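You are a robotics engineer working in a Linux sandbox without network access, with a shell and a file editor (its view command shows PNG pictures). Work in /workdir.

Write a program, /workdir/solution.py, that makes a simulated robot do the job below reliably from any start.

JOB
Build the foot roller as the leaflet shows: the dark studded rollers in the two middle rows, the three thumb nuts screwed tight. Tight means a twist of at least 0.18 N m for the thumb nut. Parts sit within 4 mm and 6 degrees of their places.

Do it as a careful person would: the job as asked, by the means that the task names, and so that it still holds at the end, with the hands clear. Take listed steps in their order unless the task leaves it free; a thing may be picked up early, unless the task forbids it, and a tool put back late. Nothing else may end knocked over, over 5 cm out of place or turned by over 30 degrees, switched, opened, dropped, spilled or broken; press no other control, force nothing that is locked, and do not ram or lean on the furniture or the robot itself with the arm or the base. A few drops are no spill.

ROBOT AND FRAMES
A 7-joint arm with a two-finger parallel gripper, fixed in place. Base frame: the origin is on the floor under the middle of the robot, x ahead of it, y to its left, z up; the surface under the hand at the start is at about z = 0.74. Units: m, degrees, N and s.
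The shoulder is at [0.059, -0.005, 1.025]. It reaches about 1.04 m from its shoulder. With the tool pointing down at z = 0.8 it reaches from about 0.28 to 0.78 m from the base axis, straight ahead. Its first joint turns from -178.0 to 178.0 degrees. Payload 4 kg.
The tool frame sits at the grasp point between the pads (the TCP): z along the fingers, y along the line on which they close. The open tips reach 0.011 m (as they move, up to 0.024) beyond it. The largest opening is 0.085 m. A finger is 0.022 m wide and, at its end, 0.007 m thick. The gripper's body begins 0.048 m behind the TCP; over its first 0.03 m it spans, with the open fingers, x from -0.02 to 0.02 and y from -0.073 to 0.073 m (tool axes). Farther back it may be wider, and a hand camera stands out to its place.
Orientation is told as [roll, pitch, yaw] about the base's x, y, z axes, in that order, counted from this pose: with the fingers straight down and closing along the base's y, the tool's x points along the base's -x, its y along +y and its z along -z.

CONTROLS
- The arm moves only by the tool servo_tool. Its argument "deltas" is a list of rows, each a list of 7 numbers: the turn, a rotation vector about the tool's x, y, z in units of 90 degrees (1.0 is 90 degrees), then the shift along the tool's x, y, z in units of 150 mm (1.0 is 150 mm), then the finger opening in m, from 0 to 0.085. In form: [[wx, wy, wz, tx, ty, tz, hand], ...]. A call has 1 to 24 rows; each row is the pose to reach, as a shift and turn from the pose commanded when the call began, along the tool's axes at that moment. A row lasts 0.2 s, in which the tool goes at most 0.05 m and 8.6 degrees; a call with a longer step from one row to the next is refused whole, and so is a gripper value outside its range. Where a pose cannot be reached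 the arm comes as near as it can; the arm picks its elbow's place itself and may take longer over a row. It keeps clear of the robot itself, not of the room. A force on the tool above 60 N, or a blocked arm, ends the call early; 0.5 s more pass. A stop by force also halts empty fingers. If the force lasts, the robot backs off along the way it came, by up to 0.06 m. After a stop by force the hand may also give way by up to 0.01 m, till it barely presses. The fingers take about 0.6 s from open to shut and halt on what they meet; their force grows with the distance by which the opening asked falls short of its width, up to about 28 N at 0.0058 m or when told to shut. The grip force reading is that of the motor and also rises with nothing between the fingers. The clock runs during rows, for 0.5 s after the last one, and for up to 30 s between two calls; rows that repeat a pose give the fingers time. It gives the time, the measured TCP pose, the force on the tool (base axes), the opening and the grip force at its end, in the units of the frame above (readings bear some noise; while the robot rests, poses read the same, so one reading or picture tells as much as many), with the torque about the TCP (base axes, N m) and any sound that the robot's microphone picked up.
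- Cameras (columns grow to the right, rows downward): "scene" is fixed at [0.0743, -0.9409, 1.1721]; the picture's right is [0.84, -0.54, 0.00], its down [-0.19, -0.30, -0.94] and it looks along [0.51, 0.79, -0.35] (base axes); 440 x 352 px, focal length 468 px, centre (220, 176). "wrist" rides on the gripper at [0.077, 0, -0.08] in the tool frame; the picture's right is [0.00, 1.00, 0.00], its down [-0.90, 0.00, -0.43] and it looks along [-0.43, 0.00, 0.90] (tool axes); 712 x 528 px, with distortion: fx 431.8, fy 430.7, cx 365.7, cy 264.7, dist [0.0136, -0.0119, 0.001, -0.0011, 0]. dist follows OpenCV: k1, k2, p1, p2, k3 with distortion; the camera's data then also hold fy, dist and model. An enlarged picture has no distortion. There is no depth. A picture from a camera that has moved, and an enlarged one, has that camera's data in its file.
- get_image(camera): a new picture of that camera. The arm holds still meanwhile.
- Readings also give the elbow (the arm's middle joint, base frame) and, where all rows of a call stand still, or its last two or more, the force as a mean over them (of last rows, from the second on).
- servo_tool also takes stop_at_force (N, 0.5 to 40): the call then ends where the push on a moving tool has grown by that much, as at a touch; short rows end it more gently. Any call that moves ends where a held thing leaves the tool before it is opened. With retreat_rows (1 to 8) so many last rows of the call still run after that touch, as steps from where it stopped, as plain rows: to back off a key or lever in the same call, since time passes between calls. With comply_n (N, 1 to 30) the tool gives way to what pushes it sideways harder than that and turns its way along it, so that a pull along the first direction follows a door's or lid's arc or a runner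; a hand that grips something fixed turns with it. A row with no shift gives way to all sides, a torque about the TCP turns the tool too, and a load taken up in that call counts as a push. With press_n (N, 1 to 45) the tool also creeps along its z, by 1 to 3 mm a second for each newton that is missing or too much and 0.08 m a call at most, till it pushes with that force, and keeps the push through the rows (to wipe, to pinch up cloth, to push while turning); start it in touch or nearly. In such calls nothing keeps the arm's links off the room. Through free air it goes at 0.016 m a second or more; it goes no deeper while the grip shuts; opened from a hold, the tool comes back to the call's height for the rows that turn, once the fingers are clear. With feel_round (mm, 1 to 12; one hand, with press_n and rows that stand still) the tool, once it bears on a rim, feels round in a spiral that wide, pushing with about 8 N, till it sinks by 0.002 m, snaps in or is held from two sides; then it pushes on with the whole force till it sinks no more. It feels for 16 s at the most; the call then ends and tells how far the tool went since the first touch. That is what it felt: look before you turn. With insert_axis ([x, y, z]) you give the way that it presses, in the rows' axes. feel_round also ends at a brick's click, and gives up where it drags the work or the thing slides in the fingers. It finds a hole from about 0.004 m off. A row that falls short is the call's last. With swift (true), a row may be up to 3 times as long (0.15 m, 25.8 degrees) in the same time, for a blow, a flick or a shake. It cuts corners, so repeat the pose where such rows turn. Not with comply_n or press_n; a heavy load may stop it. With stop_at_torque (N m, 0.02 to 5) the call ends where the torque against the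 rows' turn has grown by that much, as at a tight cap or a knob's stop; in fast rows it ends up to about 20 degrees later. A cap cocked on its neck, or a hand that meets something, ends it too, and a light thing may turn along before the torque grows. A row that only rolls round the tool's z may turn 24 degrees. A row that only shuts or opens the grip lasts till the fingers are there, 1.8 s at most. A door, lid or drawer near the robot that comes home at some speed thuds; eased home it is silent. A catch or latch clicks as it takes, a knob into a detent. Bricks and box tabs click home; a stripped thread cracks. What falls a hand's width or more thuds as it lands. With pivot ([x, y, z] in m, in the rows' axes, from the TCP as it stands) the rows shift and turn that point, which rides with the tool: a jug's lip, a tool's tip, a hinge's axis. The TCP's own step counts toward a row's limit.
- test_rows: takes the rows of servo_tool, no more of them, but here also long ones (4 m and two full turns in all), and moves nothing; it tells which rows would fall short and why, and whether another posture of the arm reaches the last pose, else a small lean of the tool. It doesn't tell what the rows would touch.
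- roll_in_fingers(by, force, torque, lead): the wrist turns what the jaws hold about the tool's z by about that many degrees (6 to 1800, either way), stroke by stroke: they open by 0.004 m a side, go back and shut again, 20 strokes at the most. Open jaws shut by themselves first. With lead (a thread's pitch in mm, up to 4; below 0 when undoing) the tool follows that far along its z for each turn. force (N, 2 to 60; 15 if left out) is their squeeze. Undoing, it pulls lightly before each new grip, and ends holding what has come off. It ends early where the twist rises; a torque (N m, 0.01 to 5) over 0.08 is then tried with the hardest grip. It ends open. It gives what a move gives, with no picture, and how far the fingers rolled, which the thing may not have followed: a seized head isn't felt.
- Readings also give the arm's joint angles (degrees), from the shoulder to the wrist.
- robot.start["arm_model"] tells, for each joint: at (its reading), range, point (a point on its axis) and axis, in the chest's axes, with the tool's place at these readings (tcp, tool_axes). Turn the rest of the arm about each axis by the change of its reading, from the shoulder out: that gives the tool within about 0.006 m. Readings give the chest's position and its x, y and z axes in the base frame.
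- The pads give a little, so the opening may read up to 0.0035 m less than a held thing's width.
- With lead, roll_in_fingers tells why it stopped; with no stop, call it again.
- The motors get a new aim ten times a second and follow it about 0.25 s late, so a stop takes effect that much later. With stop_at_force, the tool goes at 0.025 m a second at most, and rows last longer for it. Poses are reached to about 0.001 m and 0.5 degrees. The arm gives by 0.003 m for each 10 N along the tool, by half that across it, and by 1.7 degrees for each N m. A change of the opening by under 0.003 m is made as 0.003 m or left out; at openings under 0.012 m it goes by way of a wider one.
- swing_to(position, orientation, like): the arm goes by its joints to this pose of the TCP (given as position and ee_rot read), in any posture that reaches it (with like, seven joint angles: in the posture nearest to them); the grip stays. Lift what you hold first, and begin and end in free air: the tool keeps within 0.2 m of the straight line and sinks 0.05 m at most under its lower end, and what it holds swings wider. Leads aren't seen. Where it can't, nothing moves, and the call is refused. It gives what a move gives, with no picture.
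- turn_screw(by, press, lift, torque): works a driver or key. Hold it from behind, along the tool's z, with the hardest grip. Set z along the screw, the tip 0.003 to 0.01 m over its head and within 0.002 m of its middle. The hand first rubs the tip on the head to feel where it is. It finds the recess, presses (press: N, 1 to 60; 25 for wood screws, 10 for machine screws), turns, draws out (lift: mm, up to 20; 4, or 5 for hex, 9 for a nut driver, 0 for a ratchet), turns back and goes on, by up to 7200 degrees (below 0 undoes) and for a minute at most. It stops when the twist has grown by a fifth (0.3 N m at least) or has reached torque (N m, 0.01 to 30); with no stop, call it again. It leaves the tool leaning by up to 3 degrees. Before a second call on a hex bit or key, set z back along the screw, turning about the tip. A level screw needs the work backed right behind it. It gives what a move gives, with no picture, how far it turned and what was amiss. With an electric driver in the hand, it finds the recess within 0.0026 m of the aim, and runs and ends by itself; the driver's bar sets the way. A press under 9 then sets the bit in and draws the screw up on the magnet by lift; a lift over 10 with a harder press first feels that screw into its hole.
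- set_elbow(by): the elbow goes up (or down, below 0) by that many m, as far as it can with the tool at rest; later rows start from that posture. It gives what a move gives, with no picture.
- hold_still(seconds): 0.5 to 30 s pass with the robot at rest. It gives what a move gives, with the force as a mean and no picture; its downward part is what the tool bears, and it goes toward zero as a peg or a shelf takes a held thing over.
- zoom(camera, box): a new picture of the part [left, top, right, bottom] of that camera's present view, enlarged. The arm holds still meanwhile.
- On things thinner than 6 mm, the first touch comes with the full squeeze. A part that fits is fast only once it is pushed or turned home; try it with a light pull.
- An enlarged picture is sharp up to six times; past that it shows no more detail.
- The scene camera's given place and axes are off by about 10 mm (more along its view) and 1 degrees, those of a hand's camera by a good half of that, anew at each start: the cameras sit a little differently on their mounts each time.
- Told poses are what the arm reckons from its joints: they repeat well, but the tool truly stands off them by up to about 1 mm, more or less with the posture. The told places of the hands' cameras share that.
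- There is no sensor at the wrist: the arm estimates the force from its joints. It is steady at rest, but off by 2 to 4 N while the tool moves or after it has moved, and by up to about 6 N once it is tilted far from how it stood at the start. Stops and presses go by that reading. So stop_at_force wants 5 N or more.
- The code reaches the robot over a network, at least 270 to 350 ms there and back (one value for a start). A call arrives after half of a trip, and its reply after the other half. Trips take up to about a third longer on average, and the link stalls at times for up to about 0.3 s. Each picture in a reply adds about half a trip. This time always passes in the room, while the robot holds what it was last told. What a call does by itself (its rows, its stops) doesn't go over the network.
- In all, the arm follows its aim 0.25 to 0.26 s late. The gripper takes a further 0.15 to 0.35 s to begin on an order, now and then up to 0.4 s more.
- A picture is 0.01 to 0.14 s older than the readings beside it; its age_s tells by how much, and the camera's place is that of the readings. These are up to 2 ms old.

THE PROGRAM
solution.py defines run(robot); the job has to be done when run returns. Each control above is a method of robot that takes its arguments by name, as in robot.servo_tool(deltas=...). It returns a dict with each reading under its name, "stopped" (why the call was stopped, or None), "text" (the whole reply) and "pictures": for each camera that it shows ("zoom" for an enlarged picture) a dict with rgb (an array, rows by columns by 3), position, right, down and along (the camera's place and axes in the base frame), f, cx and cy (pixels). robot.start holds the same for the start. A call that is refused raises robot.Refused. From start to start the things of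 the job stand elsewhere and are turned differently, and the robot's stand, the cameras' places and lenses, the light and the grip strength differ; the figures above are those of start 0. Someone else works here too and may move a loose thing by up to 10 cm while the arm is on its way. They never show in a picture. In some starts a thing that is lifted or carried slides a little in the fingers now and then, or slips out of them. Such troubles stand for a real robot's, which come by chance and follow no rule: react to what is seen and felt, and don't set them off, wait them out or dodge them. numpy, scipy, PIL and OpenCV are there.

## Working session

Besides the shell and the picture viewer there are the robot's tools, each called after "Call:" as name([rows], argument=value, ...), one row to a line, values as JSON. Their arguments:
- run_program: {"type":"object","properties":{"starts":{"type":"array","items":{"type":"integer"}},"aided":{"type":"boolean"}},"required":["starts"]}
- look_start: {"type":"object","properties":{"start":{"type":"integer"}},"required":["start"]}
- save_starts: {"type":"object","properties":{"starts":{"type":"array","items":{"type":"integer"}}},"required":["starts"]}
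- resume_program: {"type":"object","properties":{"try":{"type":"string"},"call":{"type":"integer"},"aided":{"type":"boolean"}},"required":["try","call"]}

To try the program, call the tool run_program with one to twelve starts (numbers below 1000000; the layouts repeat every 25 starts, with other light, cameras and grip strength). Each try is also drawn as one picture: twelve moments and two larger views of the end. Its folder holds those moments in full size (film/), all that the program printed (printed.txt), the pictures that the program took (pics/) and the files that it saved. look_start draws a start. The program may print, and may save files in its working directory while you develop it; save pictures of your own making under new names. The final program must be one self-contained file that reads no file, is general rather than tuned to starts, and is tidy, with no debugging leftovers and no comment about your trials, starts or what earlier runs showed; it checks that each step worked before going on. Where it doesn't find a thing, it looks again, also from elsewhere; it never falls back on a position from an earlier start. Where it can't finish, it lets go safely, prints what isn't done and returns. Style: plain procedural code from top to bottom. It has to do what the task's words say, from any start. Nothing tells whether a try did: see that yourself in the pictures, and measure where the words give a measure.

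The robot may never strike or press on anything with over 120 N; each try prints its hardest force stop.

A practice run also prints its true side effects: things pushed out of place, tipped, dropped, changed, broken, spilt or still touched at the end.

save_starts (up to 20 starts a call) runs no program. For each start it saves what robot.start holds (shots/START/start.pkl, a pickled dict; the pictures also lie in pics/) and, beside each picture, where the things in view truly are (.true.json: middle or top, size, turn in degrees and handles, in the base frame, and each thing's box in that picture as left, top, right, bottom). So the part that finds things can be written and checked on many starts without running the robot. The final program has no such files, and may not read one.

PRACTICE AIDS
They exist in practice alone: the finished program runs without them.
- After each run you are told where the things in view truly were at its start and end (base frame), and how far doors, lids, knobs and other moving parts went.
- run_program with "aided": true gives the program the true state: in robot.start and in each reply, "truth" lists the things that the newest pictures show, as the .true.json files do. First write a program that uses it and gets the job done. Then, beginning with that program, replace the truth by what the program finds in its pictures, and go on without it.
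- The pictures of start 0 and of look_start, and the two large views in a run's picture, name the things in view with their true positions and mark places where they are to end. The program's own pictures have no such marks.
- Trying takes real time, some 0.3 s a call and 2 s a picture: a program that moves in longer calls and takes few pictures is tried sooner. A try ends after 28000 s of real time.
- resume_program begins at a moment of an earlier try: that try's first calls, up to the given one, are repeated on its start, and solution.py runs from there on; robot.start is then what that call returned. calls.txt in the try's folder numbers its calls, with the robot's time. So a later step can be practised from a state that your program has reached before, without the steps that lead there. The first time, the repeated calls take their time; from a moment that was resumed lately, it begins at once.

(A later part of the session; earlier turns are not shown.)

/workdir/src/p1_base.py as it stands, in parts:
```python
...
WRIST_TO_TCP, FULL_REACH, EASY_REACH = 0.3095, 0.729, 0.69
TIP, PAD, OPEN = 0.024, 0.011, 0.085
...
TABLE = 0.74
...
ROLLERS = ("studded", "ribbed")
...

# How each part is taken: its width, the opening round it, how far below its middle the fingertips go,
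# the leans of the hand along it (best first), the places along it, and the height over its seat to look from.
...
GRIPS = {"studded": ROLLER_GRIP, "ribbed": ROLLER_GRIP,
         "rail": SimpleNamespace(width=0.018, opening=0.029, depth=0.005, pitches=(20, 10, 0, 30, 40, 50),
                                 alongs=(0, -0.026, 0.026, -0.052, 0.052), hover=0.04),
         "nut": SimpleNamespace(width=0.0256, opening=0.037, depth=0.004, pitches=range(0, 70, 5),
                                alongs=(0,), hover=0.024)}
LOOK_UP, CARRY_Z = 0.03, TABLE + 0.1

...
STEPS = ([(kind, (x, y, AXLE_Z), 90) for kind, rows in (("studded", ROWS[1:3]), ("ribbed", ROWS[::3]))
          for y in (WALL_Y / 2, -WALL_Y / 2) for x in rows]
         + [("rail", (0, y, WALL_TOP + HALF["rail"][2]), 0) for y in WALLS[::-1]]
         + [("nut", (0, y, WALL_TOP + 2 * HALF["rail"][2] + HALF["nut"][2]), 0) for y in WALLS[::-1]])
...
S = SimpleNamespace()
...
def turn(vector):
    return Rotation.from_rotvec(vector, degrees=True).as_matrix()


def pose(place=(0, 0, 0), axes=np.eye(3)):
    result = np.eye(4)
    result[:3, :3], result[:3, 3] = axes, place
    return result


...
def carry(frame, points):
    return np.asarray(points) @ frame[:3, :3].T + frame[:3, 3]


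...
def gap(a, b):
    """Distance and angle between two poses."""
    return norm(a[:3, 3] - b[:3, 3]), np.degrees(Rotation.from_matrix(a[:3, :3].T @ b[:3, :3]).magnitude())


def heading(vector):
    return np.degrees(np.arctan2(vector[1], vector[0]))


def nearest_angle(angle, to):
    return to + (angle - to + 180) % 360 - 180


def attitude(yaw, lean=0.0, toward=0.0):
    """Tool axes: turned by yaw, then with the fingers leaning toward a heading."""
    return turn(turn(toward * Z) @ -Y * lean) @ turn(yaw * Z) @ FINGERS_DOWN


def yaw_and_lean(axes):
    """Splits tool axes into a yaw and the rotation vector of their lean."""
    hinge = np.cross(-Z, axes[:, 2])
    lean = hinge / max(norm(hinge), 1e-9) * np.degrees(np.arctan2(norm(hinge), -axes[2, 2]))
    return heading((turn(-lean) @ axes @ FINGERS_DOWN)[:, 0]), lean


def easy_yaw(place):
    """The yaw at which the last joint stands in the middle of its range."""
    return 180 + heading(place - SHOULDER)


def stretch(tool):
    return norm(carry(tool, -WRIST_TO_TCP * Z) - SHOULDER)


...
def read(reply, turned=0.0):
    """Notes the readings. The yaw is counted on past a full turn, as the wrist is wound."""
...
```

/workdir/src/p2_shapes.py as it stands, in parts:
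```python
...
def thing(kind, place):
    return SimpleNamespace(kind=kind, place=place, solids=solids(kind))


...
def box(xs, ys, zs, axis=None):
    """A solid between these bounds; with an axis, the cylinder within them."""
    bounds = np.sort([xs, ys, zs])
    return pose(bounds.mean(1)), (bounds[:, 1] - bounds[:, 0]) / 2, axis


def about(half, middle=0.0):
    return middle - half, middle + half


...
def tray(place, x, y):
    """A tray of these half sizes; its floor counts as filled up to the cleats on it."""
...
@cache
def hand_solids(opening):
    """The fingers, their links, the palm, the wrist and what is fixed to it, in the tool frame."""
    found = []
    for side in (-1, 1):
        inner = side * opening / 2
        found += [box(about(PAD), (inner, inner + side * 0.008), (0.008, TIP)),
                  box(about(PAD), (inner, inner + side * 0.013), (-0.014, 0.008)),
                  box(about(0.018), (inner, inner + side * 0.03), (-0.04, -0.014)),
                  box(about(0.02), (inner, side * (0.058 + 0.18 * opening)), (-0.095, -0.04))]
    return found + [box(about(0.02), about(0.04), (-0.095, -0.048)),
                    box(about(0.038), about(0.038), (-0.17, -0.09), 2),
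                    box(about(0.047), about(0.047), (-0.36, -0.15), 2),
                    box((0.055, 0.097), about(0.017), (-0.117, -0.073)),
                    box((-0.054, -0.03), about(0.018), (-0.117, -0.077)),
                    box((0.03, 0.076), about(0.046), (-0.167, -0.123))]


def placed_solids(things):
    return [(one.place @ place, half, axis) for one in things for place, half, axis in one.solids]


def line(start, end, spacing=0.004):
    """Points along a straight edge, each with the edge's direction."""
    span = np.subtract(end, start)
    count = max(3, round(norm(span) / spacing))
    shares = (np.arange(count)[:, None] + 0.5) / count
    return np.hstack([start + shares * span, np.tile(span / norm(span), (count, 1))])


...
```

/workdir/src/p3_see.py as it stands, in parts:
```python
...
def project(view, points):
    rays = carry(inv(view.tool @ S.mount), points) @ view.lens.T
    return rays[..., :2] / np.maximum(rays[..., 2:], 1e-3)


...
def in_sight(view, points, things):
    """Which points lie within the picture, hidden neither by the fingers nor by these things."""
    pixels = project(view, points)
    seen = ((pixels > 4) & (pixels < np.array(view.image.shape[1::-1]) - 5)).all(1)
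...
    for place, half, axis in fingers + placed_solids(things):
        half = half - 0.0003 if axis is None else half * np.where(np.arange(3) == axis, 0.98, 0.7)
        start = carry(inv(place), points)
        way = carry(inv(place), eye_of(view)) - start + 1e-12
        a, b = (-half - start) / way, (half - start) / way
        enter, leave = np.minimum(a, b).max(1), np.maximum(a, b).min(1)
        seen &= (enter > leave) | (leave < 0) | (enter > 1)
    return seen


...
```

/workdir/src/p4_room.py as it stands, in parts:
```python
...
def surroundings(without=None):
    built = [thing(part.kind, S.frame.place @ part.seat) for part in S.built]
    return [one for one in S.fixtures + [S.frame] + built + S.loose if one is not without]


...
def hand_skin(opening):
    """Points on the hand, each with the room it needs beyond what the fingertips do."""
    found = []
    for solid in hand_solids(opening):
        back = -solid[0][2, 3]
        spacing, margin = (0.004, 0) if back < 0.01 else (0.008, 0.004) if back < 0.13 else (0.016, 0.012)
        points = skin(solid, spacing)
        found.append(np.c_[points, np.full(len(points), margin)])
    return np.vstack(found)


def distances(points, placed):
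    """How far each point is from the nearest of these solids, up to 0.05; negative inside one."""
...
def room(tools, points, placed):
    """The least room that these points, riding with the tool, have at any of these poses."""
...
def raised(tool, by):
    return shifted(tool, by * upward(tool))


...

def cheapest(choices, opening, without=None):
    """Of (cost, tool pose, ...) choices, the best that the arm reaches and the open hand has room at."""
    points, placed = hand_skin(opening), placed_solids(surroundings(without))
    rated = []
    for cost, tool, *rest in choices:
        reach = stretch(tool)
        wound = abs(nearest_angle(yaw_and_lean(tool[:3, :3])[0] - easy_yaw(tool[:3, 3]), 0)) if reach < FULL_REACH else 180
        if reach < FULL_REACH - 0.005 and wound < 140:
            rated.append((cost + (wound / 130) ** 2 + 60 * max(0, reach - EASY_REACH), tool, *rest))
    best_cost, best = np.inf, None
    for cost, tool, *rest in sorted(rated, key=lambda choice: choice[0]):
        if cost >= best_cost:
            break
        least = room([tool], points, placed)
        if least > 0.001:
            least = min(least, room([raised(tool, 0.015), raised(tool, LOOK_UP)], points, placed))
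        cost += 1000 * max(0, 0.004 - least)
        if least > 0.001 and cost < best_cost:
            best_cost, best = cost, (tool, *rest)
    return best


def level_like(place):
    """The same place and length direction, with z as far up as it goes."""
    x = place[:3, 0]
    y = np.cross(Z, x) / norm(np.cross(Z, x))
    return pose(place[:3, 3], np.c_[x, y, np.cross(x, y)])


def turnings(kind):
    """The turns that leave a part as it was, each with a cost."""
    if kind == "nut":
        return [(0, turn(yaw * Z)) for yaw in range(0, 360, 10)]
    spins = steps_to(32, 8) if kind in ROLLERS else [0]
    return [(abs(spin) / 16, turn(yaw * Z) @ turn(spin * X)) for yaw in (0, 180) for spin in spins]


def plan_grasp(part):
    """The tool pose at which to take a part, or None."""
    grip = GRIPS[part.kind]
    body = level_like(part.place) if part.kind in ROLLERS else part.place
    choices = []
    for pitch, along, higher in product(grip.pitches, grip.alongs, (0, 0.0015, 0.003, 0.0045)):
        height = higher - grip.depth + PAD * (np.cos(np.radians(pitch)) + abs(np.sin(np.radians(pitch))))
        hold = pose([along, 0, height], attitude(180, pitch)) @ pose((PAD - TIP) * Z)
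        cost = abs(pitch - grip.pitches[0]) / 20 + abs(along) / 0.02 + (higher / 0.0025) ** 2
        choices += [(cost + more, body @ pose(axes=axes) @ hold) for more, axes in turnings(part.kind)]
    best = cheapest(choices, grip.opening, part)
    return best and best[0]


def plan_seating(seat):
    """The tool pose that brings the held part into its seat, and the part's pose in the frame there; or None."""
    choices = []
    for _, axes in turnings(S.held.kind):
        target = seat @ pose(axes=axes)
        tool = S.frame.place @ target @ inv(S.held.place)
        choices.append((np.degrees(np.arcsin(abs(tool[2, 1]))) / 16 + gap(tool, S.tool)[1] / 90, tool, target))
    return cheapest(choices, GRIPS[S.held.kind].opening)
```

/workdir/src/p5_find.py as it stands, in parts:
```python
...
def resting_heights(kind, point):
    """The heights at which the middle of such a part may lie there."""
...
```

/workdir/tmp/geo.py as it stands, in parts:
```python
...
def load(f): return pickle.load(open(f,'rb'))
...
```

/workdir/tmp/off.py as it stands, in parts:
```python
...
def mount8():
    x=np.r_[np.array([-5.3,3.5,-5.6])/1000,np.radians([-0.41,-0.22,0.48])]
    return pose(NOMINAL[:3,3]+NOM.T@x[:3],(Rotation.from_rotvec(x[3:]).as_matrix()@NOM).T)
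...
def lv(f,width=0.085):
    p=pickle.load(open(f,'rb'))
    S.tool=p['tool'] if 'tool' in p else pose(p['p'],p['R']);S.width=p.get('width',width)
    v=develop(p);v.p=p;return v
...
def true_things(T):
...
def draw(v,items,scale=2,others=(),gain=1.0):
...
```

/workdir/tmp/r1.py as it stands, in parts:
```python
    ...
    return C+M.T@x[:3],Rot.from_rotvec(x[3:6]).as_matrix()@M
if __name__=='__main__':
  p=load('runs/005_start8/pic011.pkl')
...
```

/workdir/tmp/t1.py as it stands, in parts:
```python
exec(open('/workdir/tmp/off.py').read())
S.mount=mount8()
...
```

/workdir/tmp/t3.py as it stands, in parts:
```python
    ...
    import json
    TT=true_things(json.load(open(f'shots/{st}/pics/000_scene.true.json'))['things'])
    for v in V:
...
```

```bash
cd /workdir && cat > tmp/t5.py <<'E'
exec(open('/workdir/tmp/off.py').read())
import json
def scene(st):
    TT=true_things(json.load(open(f'shots/{st}/pics/000_scene.true.json'))['things'])
    d=pickle.load(open(f'shots/{st}/start.pkl','rb'))
    for t in true_things(json.load(open(f'shots/{st}/pics/000_wrist.true.json'))['things']):
        if not any(t.kind==u.kind and gap(t.place,u.place)[0]<.005 for u in TT):TT.append(t)
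    S.frame=[t for t in TT if t.kind=='frame'][0];S.built=[];S.held=None
    L=[t for t in TT if t.kind=='leaflet'][0].place
    L=pose([L[0,3]+.002,L[1,3],TABLE],turn(Z*heading(L[:3,0])))
    S.fixtures=[thing('leaflet',L)]+[tray(pose(carry(L,[-.2345,s*.29,0]),L[:3,:3]),.135,.13) for s in(-1,1)]
    S.loose=[t for t in TT if t.kind in GRIPS]
    for t in S.loose:
        t.place[2,3]=resting_heights(t.kind,t.place[:3,3])[0]
        if t.kind=='nut':t.place[:3,:3]=np.eye(3)
if __name__=='__main__':
  for st in range(25):
    scene(st);t0=time.time();out=[];n=len(S.loose)
    for kind,seat,yaw in STEPS:
        c=[p for p in S.loose if p.kind==kind]
        if not c: continue
        p=c[0];seat=pose(seat,turn(yaw*Z))
        g=plan_grasp(p)
        if g is None: out.append(f'NOGRASP {kind}{p.place[:2,3]}');S.loose.remove(p) if 0 else S.loose.pop([q is p for q in S.loose].index(True));continue
        r=room([g],hand_skin(GRIPS[kind].opening),placed_solids(surroundings(p)))
        S.loose=[q for q in S.loose if q is not p];S.tool=g;S.held=thing(kind,inv(g)@p.place)
        s=plan_seating(seat)
        y,l=yaw_and_lean(g[:3,:3]);lo=carry(g,hand_skin(.04)[:,:3])[:,2].min()-p.place[2,3]
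        if s is None: out.append(f'NOSEAT {kind}');continue
        r2=room([s[0]],hand_skin(GRIPS[kind].opening),placed_solids(surroundings()))
        if (kind=='nut' and (norm(l)>25 or r<.003 or lo>-.003)) or r<.002 or r2<.002 or st==0: out.append(f'{kind[:3]}({p.place[0,3]:.2f},{p.place[1,3]:.2f}) y{y:.0f} l{norm(l):.0f} r{r*1000:.1f} t{lo*1000:.1f} s{stretch(g):.3f}|y{yaw_and_lean(s[0][:3,:3])[0]:.0f} r{r2*1000:.1f}')
        S.built.append(SimpleNamespace(kind=kind,seat=seat))
    print(st,n,round(time.time()-t0),'; '.join(out))
E
python tmp/t5.py
```

```text
Traceback (most recent call last):
  File "/workdir/tmp/t5.py", line 18, in <module>
    scene(st);t0=time.time();out=[];n=len(S.loose)
    ~~~~~^^^^
  File "/workdir/tmp/t5.py", line 9, in scene
    L=[t for t in TT if t.kind=='leaflet'][0].place
      ~~~~~~~~~~~~~~~~~~~~~~~~~~~~~~~~~~~~^^^
IndexError: list index out of range
```

```bash
cd /workdir && python - <<'E'
s=open('tmp/t5.py').read()
s=s.replace("L=[t for t in TT if t.kind=='leaflet'][0].place","Ls=[t for t in TT if t.kind=='leaflet'];Rs=np.array([t.place[:3,3] for t in TT if t.kind in ROLLERS]);L=Ls[0].place if Ls else pose(Rs.mean(0)+[.2325,-.29,0])")
open('tmp/t5.py','w').write(s)
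E
python tmp/t5.py
```

```text
0 14 4 stu(0.55,0.12) y-88 l0 r5.0 t-4.5 s0.512|y-88 r13.7; stu(0.67,0.26) y-88 l0 r5.0 t-4.5 s0.668|y-88 r5.9; stu(0.68,0.13) y-88 l0 r5.0 t-4.5 s0.633|y-88 r13.7; stu(0.74,0.13) y-88 l0 r5.0 t-4.5 s0.694|y-88 r5.9; rib(0.55,0.25) y-89 l0 r5.0 t-4.5 s0.554|y-88 r5.9; rib(0.61,0.12) y-88 l0 r5.0 t-4.5 s0.573|y-88 r5.9; rib(0.61,0.25) y-88 l0 r5.0 t-4.5 s0.611|y-88 r5.9; rib(0.74,0.26) y-88 l30 r5.0 t-4.5 s0.689|y92 r4.8; rai(0.66,-0.30) y-178 l20 r5.0 t-5.0 s0.577|y-178 r5.6; rai(0.66,-0.35) y-178 l20 r5.0 t-5.0 s0.607|y-178 r5.6; rai(0.66,-0.40) y-178 l20 r5.0 t-5.0 s0.640|y-178 r5.6; nut(0.43,-0.51) y130 l0 r4.5 t-4.0 s0.631|y132 r4.5; nut(0.62,-0.58) y130 l25 r4.5 t-4.0 s0.671|y132 r4.5; nut(0.72,-0.45) y150 l25 r1.5 t-1.0 s0.668|y152 r8.7
1 14 1 nut(0.76,-0.68) y130 l55 r3.8 t-1.0 s0.716|y135 r7.5
2 14 1 nut(0.84,-0.41) y150 l40 r4.5 t-4.0 s0.673|y154 r7.8
3 14 1 nut(0.84,-0.36) y-170 l50 r4.5 t-4.0 s0.680|y-170 r10.0; nut(0.90,-0.44) y150 l55 r4.5 t-4.0 s0.688|y150 r7.2
4 14 2 nut(0.86,-0.44) y180 l55 r4.5 t-4.0 s0.695|y180 r10.5
5 14 1 nut(0.74,-0.56) y140 l40 r4.5 t-4.0 s0.673|y140 r6.2; nut(0.83,-0.46) y150 l40 r4.5 t-4.0 s0.689|y150 r7.8
6 14 9 nut(0.57,-0.34) y120 l0 r1.5 t-1.0 s0.617|y119 r7.5; nut(0.82,-0.41) y-160 l55 r3.6 t-1.0 s0.721|y-161 r10.6
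7 14 3 nut(0.69,-0.52) y140 l25 r1.5 t-1.0 s0.680|y145 r7.7; nut(0.76,-0.53) y150 l35 r1.5 t-1.0 s0.693|y155 r9.4
8 14 2 nut(0.73,-0.49) y140 l25 r1.5 t-1.0 s0.691|y140 r7.7; nut(0.76,-0.57) y140 l45 r4.5 t-4.0 s0.678|y140 r6.9
9 14 2 nut(0.66,-0.57) y140 l25 r4.5 t-4.0 s0.689|y143 r4.8; nut(0.85,-0.36) y-160 l55 r4.5 t-4.0 s0.711|y-157 r8.7; nut(0.90,-0.42) y160 l50 r4.5 t-4.0 s0.694|y163 r9.1
10 14 3 nut(0.52,-0.48) y130 l0 r1.5 t-1.0 s0.670|y137 r7.5; nut(0.87,-0.44) y150 l50 r4.5 t-4.0 s0.679|y147 r7.8
11 14 2 nut(0.65,-0.60) y130 l30 r4.5 t-4.0 s0.681|y128 r4.5; NOGRASP nut[ 0.9  -0.36]
12 14 3 nut(0.67,-0.45) y140 l15 r1.5 t-1.0 s0.679|y141 r7.5; nut(0.73,-0.57) y140 l35 r4.5 t-4.0 s0.691|y141 r5.7
13 14 2 NOGRASP nut[ 0.87 -0.46]
14 14 2 nut(0.64,-0.60) y110 l30 r1.4 t-1.0 s0.690|y112 r7.5; nut(0.84,-0.52) y150 l55 r4.5 t-4.0 s0.680|y152 r7.2
15 14 3 nut(0.83,-0.54) y150 l50 r5.1 t-2.5 s0.698|y150 r8.7; NOGRASP nut[ 0.83 -0.39]
16 14 4 nut(0.67,-0.45) y110 l15 r1.5 t-1.0 s0.688|y118 r7.5; nut(0.75,-0.45) y120 l35 r1.1 t0.5 s0.665|y118 r9.0
17 14 9 nut(0.62,-0.25) y160 l0 r1.5 t-1.0 s0.619|y160 r8.8; nut(0.83,-0.34) y180 l35 r4.5 t-4.0 s0.678|y180 r10.5
18 14 1 nut(0.74,-0.60) y140 l45 r4.5 t-4.0 s0.680|y141 r6.9
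19 14 1 nut(0.85,-0.56) y140 l55 r4.5 t-4.0 s0.712|y141 r5.7; nut(0.84,-0.36) y-170 l45 r4.5 t-4.0 s0.690|y-169 r10.3
20 14 5 nut(0.70,-0.35) y150 l10 r1.5 t-1.0 s0.674|y148 r7.9; NOGRASP nut[ 0.77 -0.4 ]
21 14 1 nut(0.86,-0.57) y140 l60 r2.3 t0.5 s0.714|y141 r9.4
22 14 2 nut(0.84,-0.38) y-170 l50 r4.5 t-4.0 s0.691|y-174 r10.0; NOGRASP nut[ 0.93 -0.37]
23 14 3 rai(0.49,-0.30) y-88 l30 r1.6 t-3.5 s0.598|y180 r7.0; nut(0.72,-0.56) y140 l35 r4.5 t-4.0 s0.688|y140 r5.7; NOGRASP nut[ 0.88 -0.36]
24 14 3 nut(0.76,-0.48) y150 l30 r1.5 t-1.0 s0.682|y153 r9.0; nut(0.89,-0.37) y-170 l55 r4.0 t-4.0 s0.709|y-167 r9.8
```

```bash
cd /workdir && cat > tmp/t6.py <<'E'
src=open('/workdir/tmp/t5.py').read();exec(src[:src.index("if __name__")])
for st,xy in ((11,(.9,-.36)),(13,(.87,-.46)),(15,(.83,-.39)),(20,(.77,-.4)),(22,(.93,-.37)),(23,(.88,-.36)),(21,(.86,-.57)),(6,(.82,-.41)),(1,(.76,-.68))):
    scene(st);S.loose=[p for p in S.loose if p.kind=='nut']
    p=min(S.loose,key=lambda p:norm(p.place[:2,3]-xy));pts=hand_skin(.037).copy();pts[:,3]=0;pl=placed_solids(surroundings(p))
    print(st,p.place[:3,3]*1000,'leaf edge',S.fixtures[0].place[1,3]-.21,'others',[q.place[:2,3]*1000 for q in S.loose if q is not p])
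    for roll in (0,-15,15,-30,30):
        res=[]
        for yaw,pitch in product(range(-70,61,3),range(0,72,3)):
            h=-.002+PAD*(np.cos(np.radians(pitch))+np.sin(np.radians(pitch)))+abs(np.sin(np.radians(roll)))*.024
            t=p.place@pose(axes=turn(yaw*Z)@turn(roll*X))@pose([0,0,h],attitude(180,pitch))@pose((PAD-TIP)*Z)
            if stretch(t)>.724:continue
            m=carry(t,pts[:,:3]);d=np.minimum(distances(m,pl),m[:,2]-TABLE);d[pts[:,2]>-.012]+=.002
            res.append((d.min(),yaw,pitch,stretch(t),pts[d.argmin(),:3],m[d.argmin()]))
        b=max(res,key=lambda r:r[0]);print('   roll',roll,f'room {b[0]*1000:.1f} yaw {b[1]} pitch {b[2]} s {b[3]:.3f}',(b[4]*1000).round(),(b[5]*1000).round())
E
python tmp/t6.py
```

```text
11 [ 902.  -362.   748.5] leaf edge -0.30999999999999994 others [array([ 445., -289.]), array([ 650., -600.])]
   roll 0 room 4.7 yaw 14 pitch 63 s 0.719 [ 20. -65. -64.] [ 829. -314.  814.]
   roll -15 room 1.8 yaw 23 pitch 66 s 0.722 [-54. -18. -97.] [ 781. -390.  758.]
   roll 15 room 7.0 yaw 5 pitch 60 s 0.721 [-20. -65. -64.] [ 821. -317.  804.]
   roll -30 room 2.4 yaw 32 pitch 63 s 0.719 [-18. -48. -14.] [ 847. -335.  742.]
   roll 30 room 5.9 yaw -22 pitch 42 s 0.719 [-11.  26.  24.] [ 891. -388.  744.]
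13 [ 872.  -460.   748.5] leaf edge -0.4099999999999999 others [array([ 438., -481.]), array([ 398., -239.])]
   roll 0 room 0.9 yaw -4 pitch 60 s 0.699 [ 20. -49. -56.] [ 826. -407.  813.]
   roll -15 room 0.3 yaw 8 pitch 60 s 0.704 [-20. -65. -56.] [ 793. -399.  767.]
   roll 15 room 0.4 yaw -7 pitch 60 s 0.717 [ 20. -65. -48.] [ 835. -410.  830.]
   roll -30 room 1.2 yaw 23 pitch 54 s 0.709 [ 20. -42. -48.] [ 808. -406.  795.]
   roll 30 room 1.4 yaw -28 pitch 48 s 0.712 [-13. -65. -56.] [ 831. -410.  834.]
15 [ 832.  -390.   748.5] leaf edge -0.36 others [array([ 394., -259.]), array([ 833., -537.])]
   roll 0 room 2.0 yaw 23 pitch 63 s 0.724 [-54. -18. -77.] [ 729. -414.  754.]
   roll -15 room 2.5 yaw 35 pitch 48 s 0.723 [ 11. -32.  -7.] [ 803. -361.  780.]
   roll 15 room 4.8 yaw 11 pitch 60 s 0.712 [-18. -41. -14.] [ 794. -362.  776.]
   roll -30 room 3.5 yaw 59 pitch 30 s 0.717 [ 11. -32.   8.] [ 797. -361.  763.]
   roll 30 room 5.9 yaw -10 pitch 42 s 0.723 [-18.  48. -27.] [ 781. -446.  762.]
20 [ 771.  -401.   754.5] leaf edge -0.212 others [array([486., -53.]), array([ 697., -351.])]
   roll 0 room 1.0 yaw -70 pitch 66 s 0.636 [-11. -18.  21.] [ 789. -397.  754.]
   roll -15 room 1.8 yaw -70 pitch 66 s 0.668 [-11. -18.  21.] [ 790. -397.  755.]
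   roll 15 room 1.7 yaw -70 pitch 15 s 0.699 [-11.  26.  24.] [ 743. -403.  752.]
   roll -30 room 3.6 yaw -70 pitch 60 s 0.719 [-11. -18.  18.] [ 792. -392.  757.]
   roll 30 room 2.7 yaw -13 pitch 66 s 0.593 [-11.  18.  18.] [ 766. -423.  756.]
22 [ 931.  -372.   748.5] leaf edge -0.30999999999999994 others [array([ 471., -313.]), array([ 845., -382.])]
   roll 0 room 8.5 yaw -4 pitch 54 s 0.710 [-11. -26.  24.] [ 935. -346.  746.]
   roll -15 room 7.7 yaw 5 pitch 60 s 0.692 [-11. -26.  24.] [ 933. -345.  746.]
   roll 15 room 7.7 yaw -25 pitch 45 s 0.720 [-11.  26.  24.] [ 920. -396.  746.]
   roll -30 room 1.0 yaw 20 pitch 54 s 0.696 [  0. -65. -95.] [ 815. -308.  793.]
   roll 30 room 5.9 yaw -37 pitch 42 s 0.712 [-11.  26.  24.] [ 914. -394.  744.]
23 [ 881.  -364.   748.5] leaf edge -0.30999999999999994 others [array([ 462., -509.]), array([ 725., -565.])]
   roll 0 room 3.9 yaw 17 pitch 57 s 0.721 [ 20. -65. -48.] [ 824. -314.  812.]
   roll -15 room 1.6 yaw 26 pitch 57 s 0.713 [ 20. -65. -40.] [ 816. -307.  795.]
   roll 15 room 7.2 yaw 5 pitch 54 s 0.721 [-20. -65. -40.] [ 822. -315.  799.]
   roll -30 room 5.9 yaw 47 pitch 42 s 0.722 [-11. -26.  24.] [ 860. -346.  744.]
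   roll 30 room 5.9 yaw -52 pitch 24 s 0.712 [-11.  26.  24.] [ 856. -377.  744.]
21 [ 864.  -569.   748.5] leaf edge -0.4099999999999999 others [array([ 462., -500.]), array([ 494., -395.])]
   roll 0 room 8.5 yaw -43 pitch 57 s 0.723 [-11. -26.  24.] [ 884. -552.  746.]
   roll -15 room 7.7 yaw -37 pitch 57 s 0.724 [-11. -26.  24.] [ 883. -550.  746.]
   roll 15 room 7.7 yaw -52 pitch 54 s 0.724 [-11.  26.  24.] [ 844. -587.  746.]
   roll -30 room 5.9 yaw -28 pitch 54 s 0.722 [-11. -26.  24.] [ 879. -545.  744.]
   roll 30 room 4.0 yaw -55 pitch 48 s 0.723 [-20.  57. -40.] [ 774. -567.  760.]
6 [ 823.  -408.   748.5] leaf edge -0.36 others [array([ 443., -504.]), array([ 570., -341.])]
   roll 0 room 8.5 yaw 17 pitch 51 s 0.714 [-11. -26.  24.] [ 817. -382.  746.]
   roll -15 room 7.7 yaw 26 pitch 39 s 0.701 [-11. -26.  24.] [ 810. -385.  746.]
   roll 15 room 7.7 yaw -7 pitch 39 s 0.715 [-11.  26.  24.] [ 818. -434.  746.]
   roll -30 room 5.9 yaw 32 pitch 30 s 0.656 [-11. -26.  24.] [ 805. -386.  744.]
   roll 30 room 5.9 yaw -46 pitch 24 s 0.700 [-11.  26.  24.] [ 799. -423.  744.]
1 [ 760.  -678.   748.5] leaf edge -0.4099999999999999 others [array([ 457., -518.]), array([ 440., -318.])]
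   roll 0 room 8.2 yaw -58 pitch 57 s 0.720 [-18. -48. -14.] [ 784. -625.  761.]
   roll -15 room 1.9 yaw -37 pitch 51 s 0.722 [-18. -48. -14.] [ 766. -616.  758.]
   roll 15 room 7.7 yaw -70 pitch 54 s 0.723 [-11.  26.  24.] [ 736. -689.  746.]
   roll -30 room 1.1 yaw -16 pitch 42 s 0.723 [-18. -41. -14.] [ 744. -619.  757.]
   roll 30 room 5.9 yaw -70 pitch 48 s 0.709 [-11.  26.  24.] [ 734. -688.  744.]
```

```bash
cd /workdir && python - <<'E'
s=open('src/p2_shapes.py').read()
a=s.index('@cache\ndef hand_solids');b=s.index('def placed_solids')
s=s[:a]+'''def link(start, end, half_width):
    """A bar of the finger's linkage between two pivots in the tool's y-z plane."""
    span = np.subtract(end, start)
    place = pose([0, *np.add(start, end) / 2], turn(heading(span) * X))
    return place, np.array([half_width, norm(span) / 2 + 0.005, 0.0065]), None


@cache
def finger_solids(opening):
    """The pads and the links that carry them, in the tool frame."""
    y = opening / 2
    swung = np.arccos((y - 0.0055) / 0.0575)
    z = 0.0575 * np.sin(swung) - 0.078
    elbow = np.array([0.0306, -0.0835]) + 0.0317 * np.array([np.cos(swung - 0.99), np.sin(swung - 0.99)])
    found = []
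    for side in (-1, 1):
        flip = np.array([side, 1])
        knuckle, wrist = flip * (y + 0.0077, z), flip * (y + 0.0257, z - 0.0065)
        found += [box(about(PAD), (side * y, side * (y + 0.008)), (z + 0.028, TIP)),
                  box(about(PAD), (side * y, side * (y + 0.014)), (z, z + 0.028)),
                  link(knuckle, wrist, 0.014), link(wrist, flip * elbow, 0.009),
                  link(knuckle, flip * (0.0132, -0.0775), 0.0195)]
    return found


def hand_solids(opening):
    """The fingers, the palm, the wrist and what is fixed to it, in the tool frame."""
    return finger_solids(opening) + [
        box(about(0.02), about(0.058), (-0.095, -0.068)), box(about(0.038), about(0.038), (-0.17, -0.09), 2),
        box(about(0.047), about(0.047), (-0.36, -0.15), 2), box((0.055, 0.097), about(0.017), (-0.117, -0.073)),
        box((-0.054, -0.03), about(0.018), (-0.117, -0.077)), box((0.03, 0.076), about(0.046), (-0.167, -0.123))]


'''+s[b:]
open('src/p2_shapes.py','w').write(s)
s=open('src/p3_see.py').read()
s=s.replace('''    fingers = [(view.tool @ place, half + S.doubt, None)
               for place, half, _ in hand_solids(round(view.width, 3))[:8]]''','''    fingers = [(view.tool @ place, half + S.doubt, None) for place, half, _ in finger_solids(round(view.width, 3))]''')
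open('src/p3_see.py','w').write(s)
E
cat > tmp/t7.py <<'E'
exec(open('/workdir/tmp/off.py').read())
M=pickle.load(open('tmp/mounts.pkl','rb'));ims=[]
for f,w,m in [('009_start6/v005',.085,M[6][0]),('007_start8/pic001',.044,mount8()),('009_start5/v005',.085,M[5][0]),('006_start8/pic034',.018,mount8())]:
    S.mount=m;v=lv(f'runs/{f}.pkl',w);im=draw(v,[],1.4,gain=2.2)
    for pl,h,_ in finger_solids(w):
        c=np.array(list(product((-1,1),repeat=3)));P=project(v,carry(v.tool@pl,c*h))*1.4
        for i in range(8):
            for j in range(i):
                if abs(c[i]-c[j]).sum()==2: cv2.line(im,tuple(P[i].clip(-5000,5000).astype(int)),tuple(P[j].clip(-5000,5000).astype(int)),(0,160,255),1,cv2.LINE_AA)
    ims.append(im[380:])
cv2.imwrite('tmp/a.png',np.vstack([np.hstack(ims[:2]),np.hstack(ims[2:])]))
E
python tmp/t7.py
```

```text
(no output)
```

View /workdir/tmp/a.png

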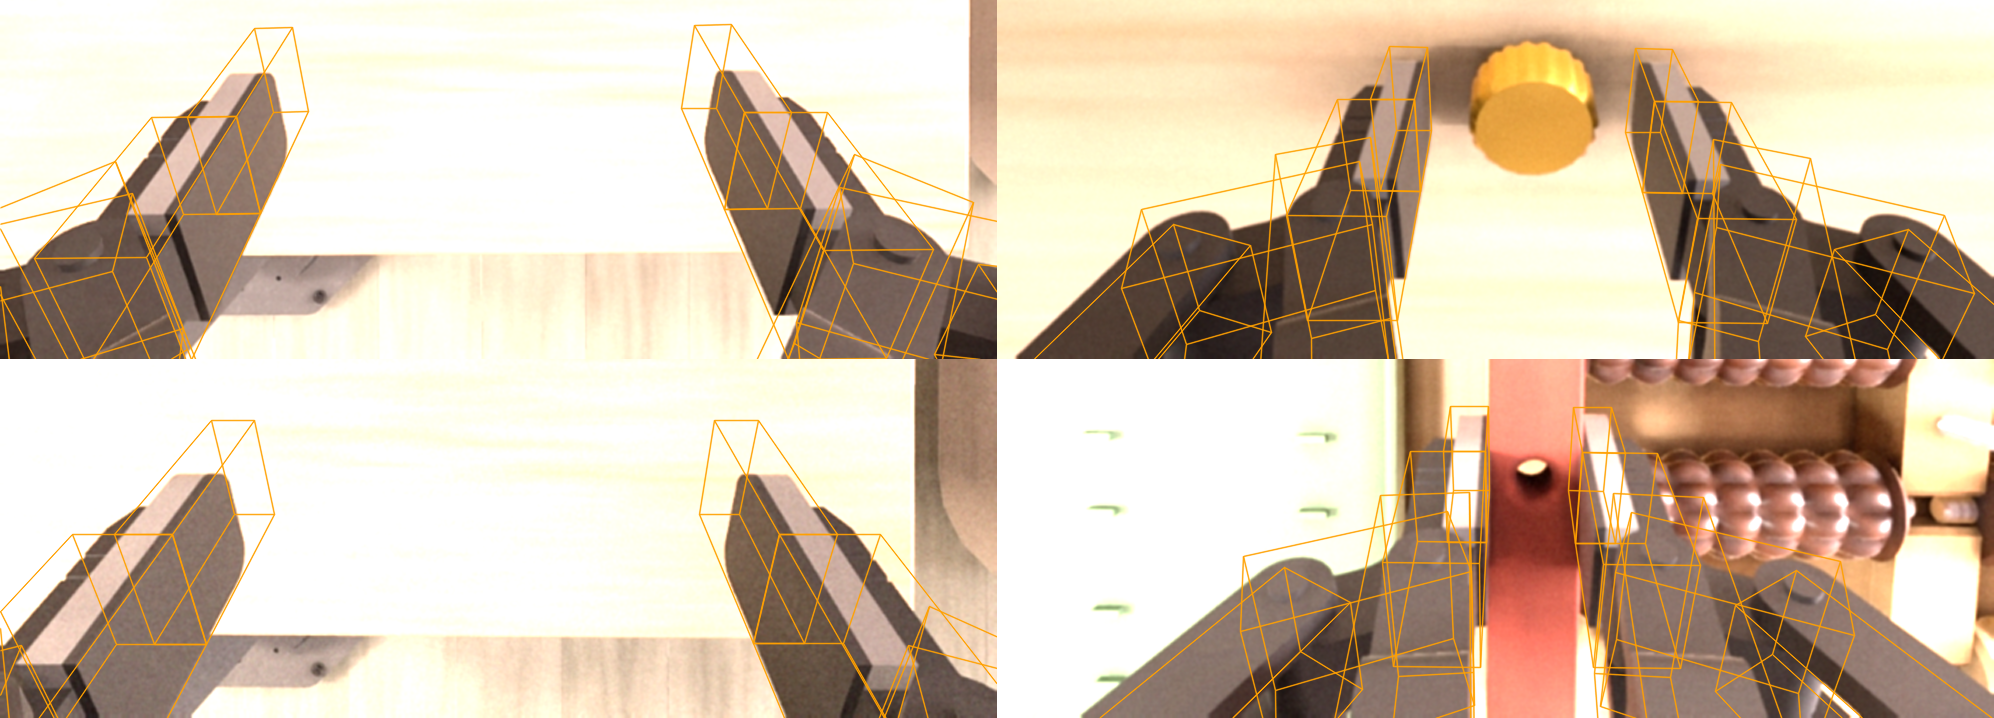

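```bash
cd /workdir && python - <<'E'
s=open('src/p4_room.py').read()
s=s.replace("(0.008, 0.004) if back < 0.13","(0.006, 0.002) if back < 0.085 else (0.008, 0.004) if back < 0.13")
s=s.replace('''        spacing, margin = (0.004, 0) if back < 0.01 else (0.006, 0.002) if back < 0.085 else (0.008, 0.004) if back < 0.13 else (0.016, 0.012)
''','''        spacing, margin = (0.004, 0) if back < 0.015 else (0.007, 0.002) if back < 0.12 else (0.016, 0.01)
''')
a=s.index('def cheapest');b=s.index('def level_like')
s=s[:a]+'''def cheapest(choices, without=None):
    """Of choices with a cost, a tool pose and an opening, the best that the arm reaches and the hand has room at."""
    choices = [choice for choice in choices if stretch(choice.tool) < FULL_REACH - 0.004]
    for choice in choices:
        yaw = heading(np.cross(choice.tool[:3, 1], Z))
        wound = abs(nearest_angle(yaw - easy_yaw(choice.tool[:3, 3]), 0))
        turned = np.degrees(np.arccos(np.clip((np.sum(choice.tool[:3, :3] * S.tool[:3, :3]) - 1) / 2, -1, 1)))
        choice.cost += (wound / 130) ** 2 + 100 * (wound > 140) + turned / 120
        choice.cost += 60 * max(0, stretch(choice.tool) - EASY_REACH)
    placed = placed_solids(surroundings(without))
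    best_cost, best = 100, None
    for choice in sorted(choices, key=lambda choice: choice.cost):
        if choice.cost >= best_cost:
            break
        least = 1.0
        for lift in (0, LOOK_UP / 2, LOOK_UP):
            least = min(least, room([raised(choice.tool, lift)], hand_skin(choice.opening), placed))
            cost = choice.cost + (1500 * max(0, 0.004 - least) if least > 0.0005 else np.inf)
            if cost >= best_cost:
                break
        else:
            best_cost, best = cost, choice
    return best


'''+s[b:]
s=s.replace("range(0, 360, 10)","range(0, 360, 6)")
a=s.index('def plan_grasp')
s=s[:a]+'''def plan_grasp(part):
    """The tool pose and the opening with which to take a part, or None.

    Beside an obstacle the hand may open wider and stand off-centre; the closing finger then draws the part in.
    """
    grip = GRIPS[part.kind]
    body = level_like(part.place) if part.kind in ROLLERS else part.place
    bodies = [(cost, body @ pose(axes=axes)) for cost, axes in turnings(part.kind)]
    choices = []
    for pitch, along, aside, higher in product(grip.pitches, grip.alongs, grip.asides, grip.highers):
        height = higher - grip.depth + PAD * (np.cos(np.radians(pitch)) + abs(np.sin(np.radians(pitch))))
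        hold = pose([along, aside, height], attitude(180, pitch)) @ pose((PAD - TIP) * Z)
        cost = abs(pitch - grip.pitches[0]) / 20 + abs(along) / 0.02 + abs(aside) / 0.005 + higher / 0.0015
        choices += [SimpleNamespace(cost=cost + more, tool=turned @ hold, opening=grip.opening + 2 * abs(aside))
                    for more, turned in bodies]
    return cheapest(choices, part)


def plan_seating(seat):
    """The tool pose that brings the held part into its seat, or None."""
    choices = []
    for _, axes in turnings(S.held.kind):
        tool = seat @ pose(axes=axes) @ inv(S.held.place)
        choices.append(SimpleNamespace(cost=np.degrees(np.arcsin(abs(tool[2, 1]))) / 16, tool=tool,
                                       opening=GRIPS[S.held.kind].opening))
    return cheapest(choices)
'''
open('src/p4_room.py','w').write(s)
s=open('src/p1_base.py').read()
a=s.index('# How each part is taken');b=s.index('LOOK_UP, CARRY_Z')
s=s[:a]+'''# How each part is taken: its width, the opening round it, how far below its middle the fingertips go, and the
# height over its seat to look from; then the leans of the hand along it and the shifts of the grip, best first.
ROLLER_GRIP = SimpleNamespace(width=0.031, opening=0.042, depth=0.006, hover=0.028, pitches=(0, 15, -15, 30, 45),
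                              alongs=(0, -0.024, 0.024), asides=(0,), highers=(0, 0.0015, 0.003))
RAIL_GRIP = SimpleNamespace(width=0.018, opening=0.029, depth=0.005, hover=0.04, pitches=(20, 10, 0, 30, 40, 50),
                            alongs=(0, -0.026, 0.026, -0.052, 0.052), asides=(0,), highers=(0, 0.003, 0.006))
NUT_GRIP = SimpleNamespace(width=0.0256, opening=0.036, depth=0.004, hover=0.024, pitches=range(0, 68, 4),
                           alongs=(0,), asides=(0, -0.012, 0.012), highers=(0, 0.002, 0.0035, 0.005, 0.0072))
GRIPS = {"studded": ROLLER_GRIP, "ribbed": ROLLER_GRIP, "rail": RAIL_GRIP, "nut": NUT_GRIP}
'''+s[b:]
open('src/p1_base.py','w').write(s)
s=open('tmp/t5.py').read()
s=s.replace("g=plan_grasp(p)\n","S.tool=pose([.6,-.1,1],attitude(180));G=plan_grasp(p);g=G and G.tool\n").replace("hand_skin(GRIPS[kind].opening),placed_solids(surroundings(p))","hand_skin(G.opening),placed_solids(surroundings(p))")
s=s.replace("s=plan_seating(seat)","S.held.place[1,3]=0;s=plan_seating(S.frame.place@seat);s=s and [s.tool]").replace("s{stretch(g):.3f}|","s{stretch(g):.3f} o{G.opening:.2f}|").replace("or st==0","").replace("(norm(l)>25 or r<.003 or lo>-.003)","(norm(l)>50 or r<.003 or lo>-.001 or G.opening>.04)")
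open('tmp/t5.py','w').write(s)
E
python tmp/t5.py
```

```text
0 14 6 nut(0.72,-0.45) y168 l24 r3.5 t1.0 s0.684 o0.04|y170 r12.1
1 14 2 nut(0.76,-0.68) y138 l56 r4.5 t-4.0 s0.712 o0.04|y137 r4.6
2 14 3 
3 14 2 nut(0.90,-0.44) y156 l56 r4.5 t-4.0 s0.686 o0.04|y156 r7.7
4 14 3 nut(0.86,-0.44) y174 l52 r4.5 t-4.0 s0.686 o0.04|y174 r9.8
5 14 2 
6 14 18 nut(0.57,-0.34) y120 l0 r3.5 t1.0 s0.617 o0.04|y119 r9.5
7 14 9 nut(0.69,-0.52) y150 l24 r3.5 t1.0 s0.687 o0.04|y149 r9.8; nut(0.76,-0.53) y150 l36 r3.5 t1.0 s0.688 o0.04|y149 r10.4
8 14 6 nut(0.73,-0.49) y150 l28 r3.5 t1.0 s0.677 o0.04|y150 r10.4
9 14 3 nut(0.85,-0.36) y-168 l60 r3.8 t-4.0 s0.674 o0.04|y-171 r9.6; nut(0.90,-0.42) y162 l52 r4.5 t-4.0 s0.689 o0.04|y159 r8.0
10 14 6 nut(0.52,-0.48) y126 l0 r3.5 t1.0 s0.670 o0.04|y129 r9.5
11 14 7 nut(0.90,-0.36) y-168 l60 r4.5 t-4.0 s0.724 o0.06|y-170 r9.0
12 14 6 nut(0.67,-0.45) y174 l16 r3.5 t1.0 s0.688 o0.04|y175 r12.5
13 14 10 NOGRASP nut[ 0.87 -0.46]
14 14 6 nut(0.64,-0.60) y108 l32 r3.5 t1.0 s0.684 o0.04|y110 r9.5; nut(0.84,-0.52) y150 l52 r4.5 t-4.0 s0.688 o0.04|y152 r7.2
15 14 17 nut(0.83,-0.54) y144 l52 r4.5 t-4.0 s0.690 o0.04|y144 r6.3; nut(0.83,-0.39) y-162 l60 r2.4 t-4.0 s0.703 o0.04|y-162 r8.2
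16 14 12 nut(0.67,-0.45) y120 l16 r3.5 t1.0 s0.676 o0.04|y124 r9.5; nut(0.75,-0.45) y120 l28 r3.6 t3.2 s0.694 o0.04|y124 r11.7
17 14 15 nut(0.62,-0.25) y180 l0 r3.5 t1.0 s0.620 o0.04|y180 r13.1
18 14 3 
19 14 3 nut(0.85,-0.56) y144 l56 r4.5 t-4.0 s0.708 o0.04|y145 r5.9
20 14 15 nut(0.70,-0.35) y174 l8 r3.5 t1.0 s0.689 o0.04|y172 r12.4; nut(0.77,-0.40) y156 l24 r3.5 t1.0 s0.688 o0.06|y154 r10.8
21 14 3 nut(0.86,-0.57) y144 l56 r4.5 t-4.0 s0.723 o0.04|y145 r5.9
22 14 3 nut(0.93,-0.37) y-174 l64 r4.5 t-4.0 s0.719 o0.04|y-178 r8.1
23 14 5 rai(0.49,-0.30) y-88 l20 r0.7 t-5.0 s0.564 o0.03|y180 r5.6; nut(0.88,-0.36) y-168 l56 r2.9 t-4.0 s0.704 o0.04|y-168 r9.2
24 14 6 nut(0.76,-0.48) y150 l28 r3.5 t1.0 s0.692 o0.04|y153 r10.4; nut(0.89,-0.37) y-168 l56 r4.5 t-4.0 s0.714 o0.04|y-171 r9.7
```

```bash
cd /workdir && wc -l src/p*.py && cat > tmp/t6.py <<'E'
src=open('/workdir/tmp/t5.py').read();exec(src[:src.index("if __name__")])
for st,xy in ((13,(.87,-.46)),(11,(.9,-.36))):
    scene(st);S.loose=[p for p in S.loose if p.kind=='nut']
    p=min(S.loose,key=lambda p:norm(p.place[:2,3]-xy));pl=placed_solids(surroundings(p))
    print(st,p.place[:3,3]*1000,'leaf',S.fixtures[0].place[:2,3],heading(S.fixtures[0].place[:3,0]))
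    for roll,aside in product((0,15,30),(0,-.012,-.017)):
        res=[];pts=hand_skin(.036+2*abs(aside))
        for yaw,pitch in product(range(-40,31,2),range(36,72,2)):
            h=-.002+PAD*(np.cos(np.radians(pitch))+np.sin(np.radians(pitch)))+abs(np.sin(np.radians(roll)))*(.024+2*abs(aside))
            t=p.place@pose(axes=turn(yaw*Z)@turn(roll*X))@pose([0,aside,h],attitude(180,pitch))@pose((PAD-TIP)*Z)
            if stretch(t)>.725:continue
            m=carry(t,pts[:,:3]);d=np.minimum(distances(m,pl),m[:,2]-TABLE)-pts[:,3]
            res.append((d.min(),yaw,pitch,stretch(t),pts[d.argmin(),:3],m[d.argmin()]))
        b=max(res,key=lambda r:r[0]);print('   roll',roll,aside,f'room {b[0]*1000:.1f} yaw {b[1]} pitch {b[2]} s {b[3]:.3f}',(b[4]*1000).round(),(b[5]*1000).round())
E
python tmp/t6.py
```

```text
  199 src/p1_base.py
  201 src/p2_shapes.py
  190 src/p3_see.py
  167 src/p4_room.py
  181 src/p5_find.py
  938 total
13 [ 872.  -460.   748.5] leaf [ 0.88 -0.2 ] 0.0
   roll 0 0 room -2.6 yaw 0 pitch 60 s 0.711 [  3. -61. -57.] [ 813. -399.  799.]
   roll 0 -0.012 room -1.5 yaw 0 pitch 60 s 0.719 [  9. -66. -58.] [ 815. -406.  805.]
   roll 0 -0.017 room -1.2 yaw -4 pitch 60 s 0.709 [ -9. -68. -62.] [ 807. -404.  791.]
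   roll 15 0 room -1.9 yaw -4 pitch 62 s 0.723 [ -9. -59. -51.] [ 815. -409.  804.]
   roll 15 -0.012 room 3.6 yaw -6 pitch 62 s 0.723 [ -9. -65. -52.] [ 815. -415.  808.]
   roll 15 -0.017 room 4.6 yaw -8 pitch 60 s 0.723 [ -9. -68. -49.] [ 819. -417.  811.]
   roll 30 0 room 4.2 yaw -32 pitch 42 s 0.724 [-11.  26.  24.] [ 857. -483.  744.]
   roll 30 -0.012 room 2.6 yaw -40 pitch 40 s 0.712 [-11.  38.  24.] [ 836. -501.  743.]
   roll 30 -0.017 room 1.9 yaw -40 pitch 44 s 0.696 [-11.  43.  24.] [ 830. -510.  742.]
11 [ 902.  -362.   748.5] leaf [ 0.88 -0.1 ] 0.0
   roll 0 0 room 2.9 yaw 14 pitch 64 s 0.718 [-54. -18. -97.] [ 779. -374.  761.]
   roll 0 -0.012 room 6.5 yaw 10 pitch 58 s 0.719 [-11. -38.  24.] [ 901. -336.  746.]
   roll 0 -0.017 room 6.5 yaw 8 pitch 54 s 0.722 [-11. -43.  24.] [ 901. -336.  746.]
   roll 15 0 room 5.8 yaw 4 pitch 58 s 0.722 [-11.  26.  24.] [ 907. -388.  746.]
   roll 15 -0.012 room 5.6 yaw -6 pitch 50 s 0.718 [-11.  38.  24.] [ 898. -413.  746.]
   roll 15 -0.017 room 5.5 yaw -16 pitch 42 s 0.722 [-11.  43.  24.] [ 884. -421.  746.]
   roll 30 0 room 4.2 yaw -20 pitch 44 s 0.716 [-11.  26.  24.] [ 892. -388.  744.]
   roll 30 -0.012 room 2.6 yaw -40 pitch 36 s 0.696 [-11.  38.  24.] [ 865. -402.  743.]
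   roll 30 -0.017 room 1.9 yaw -40 pitch 44 s 0.665 [-11.  43.  24.] [ 860. -412.  742.]
```

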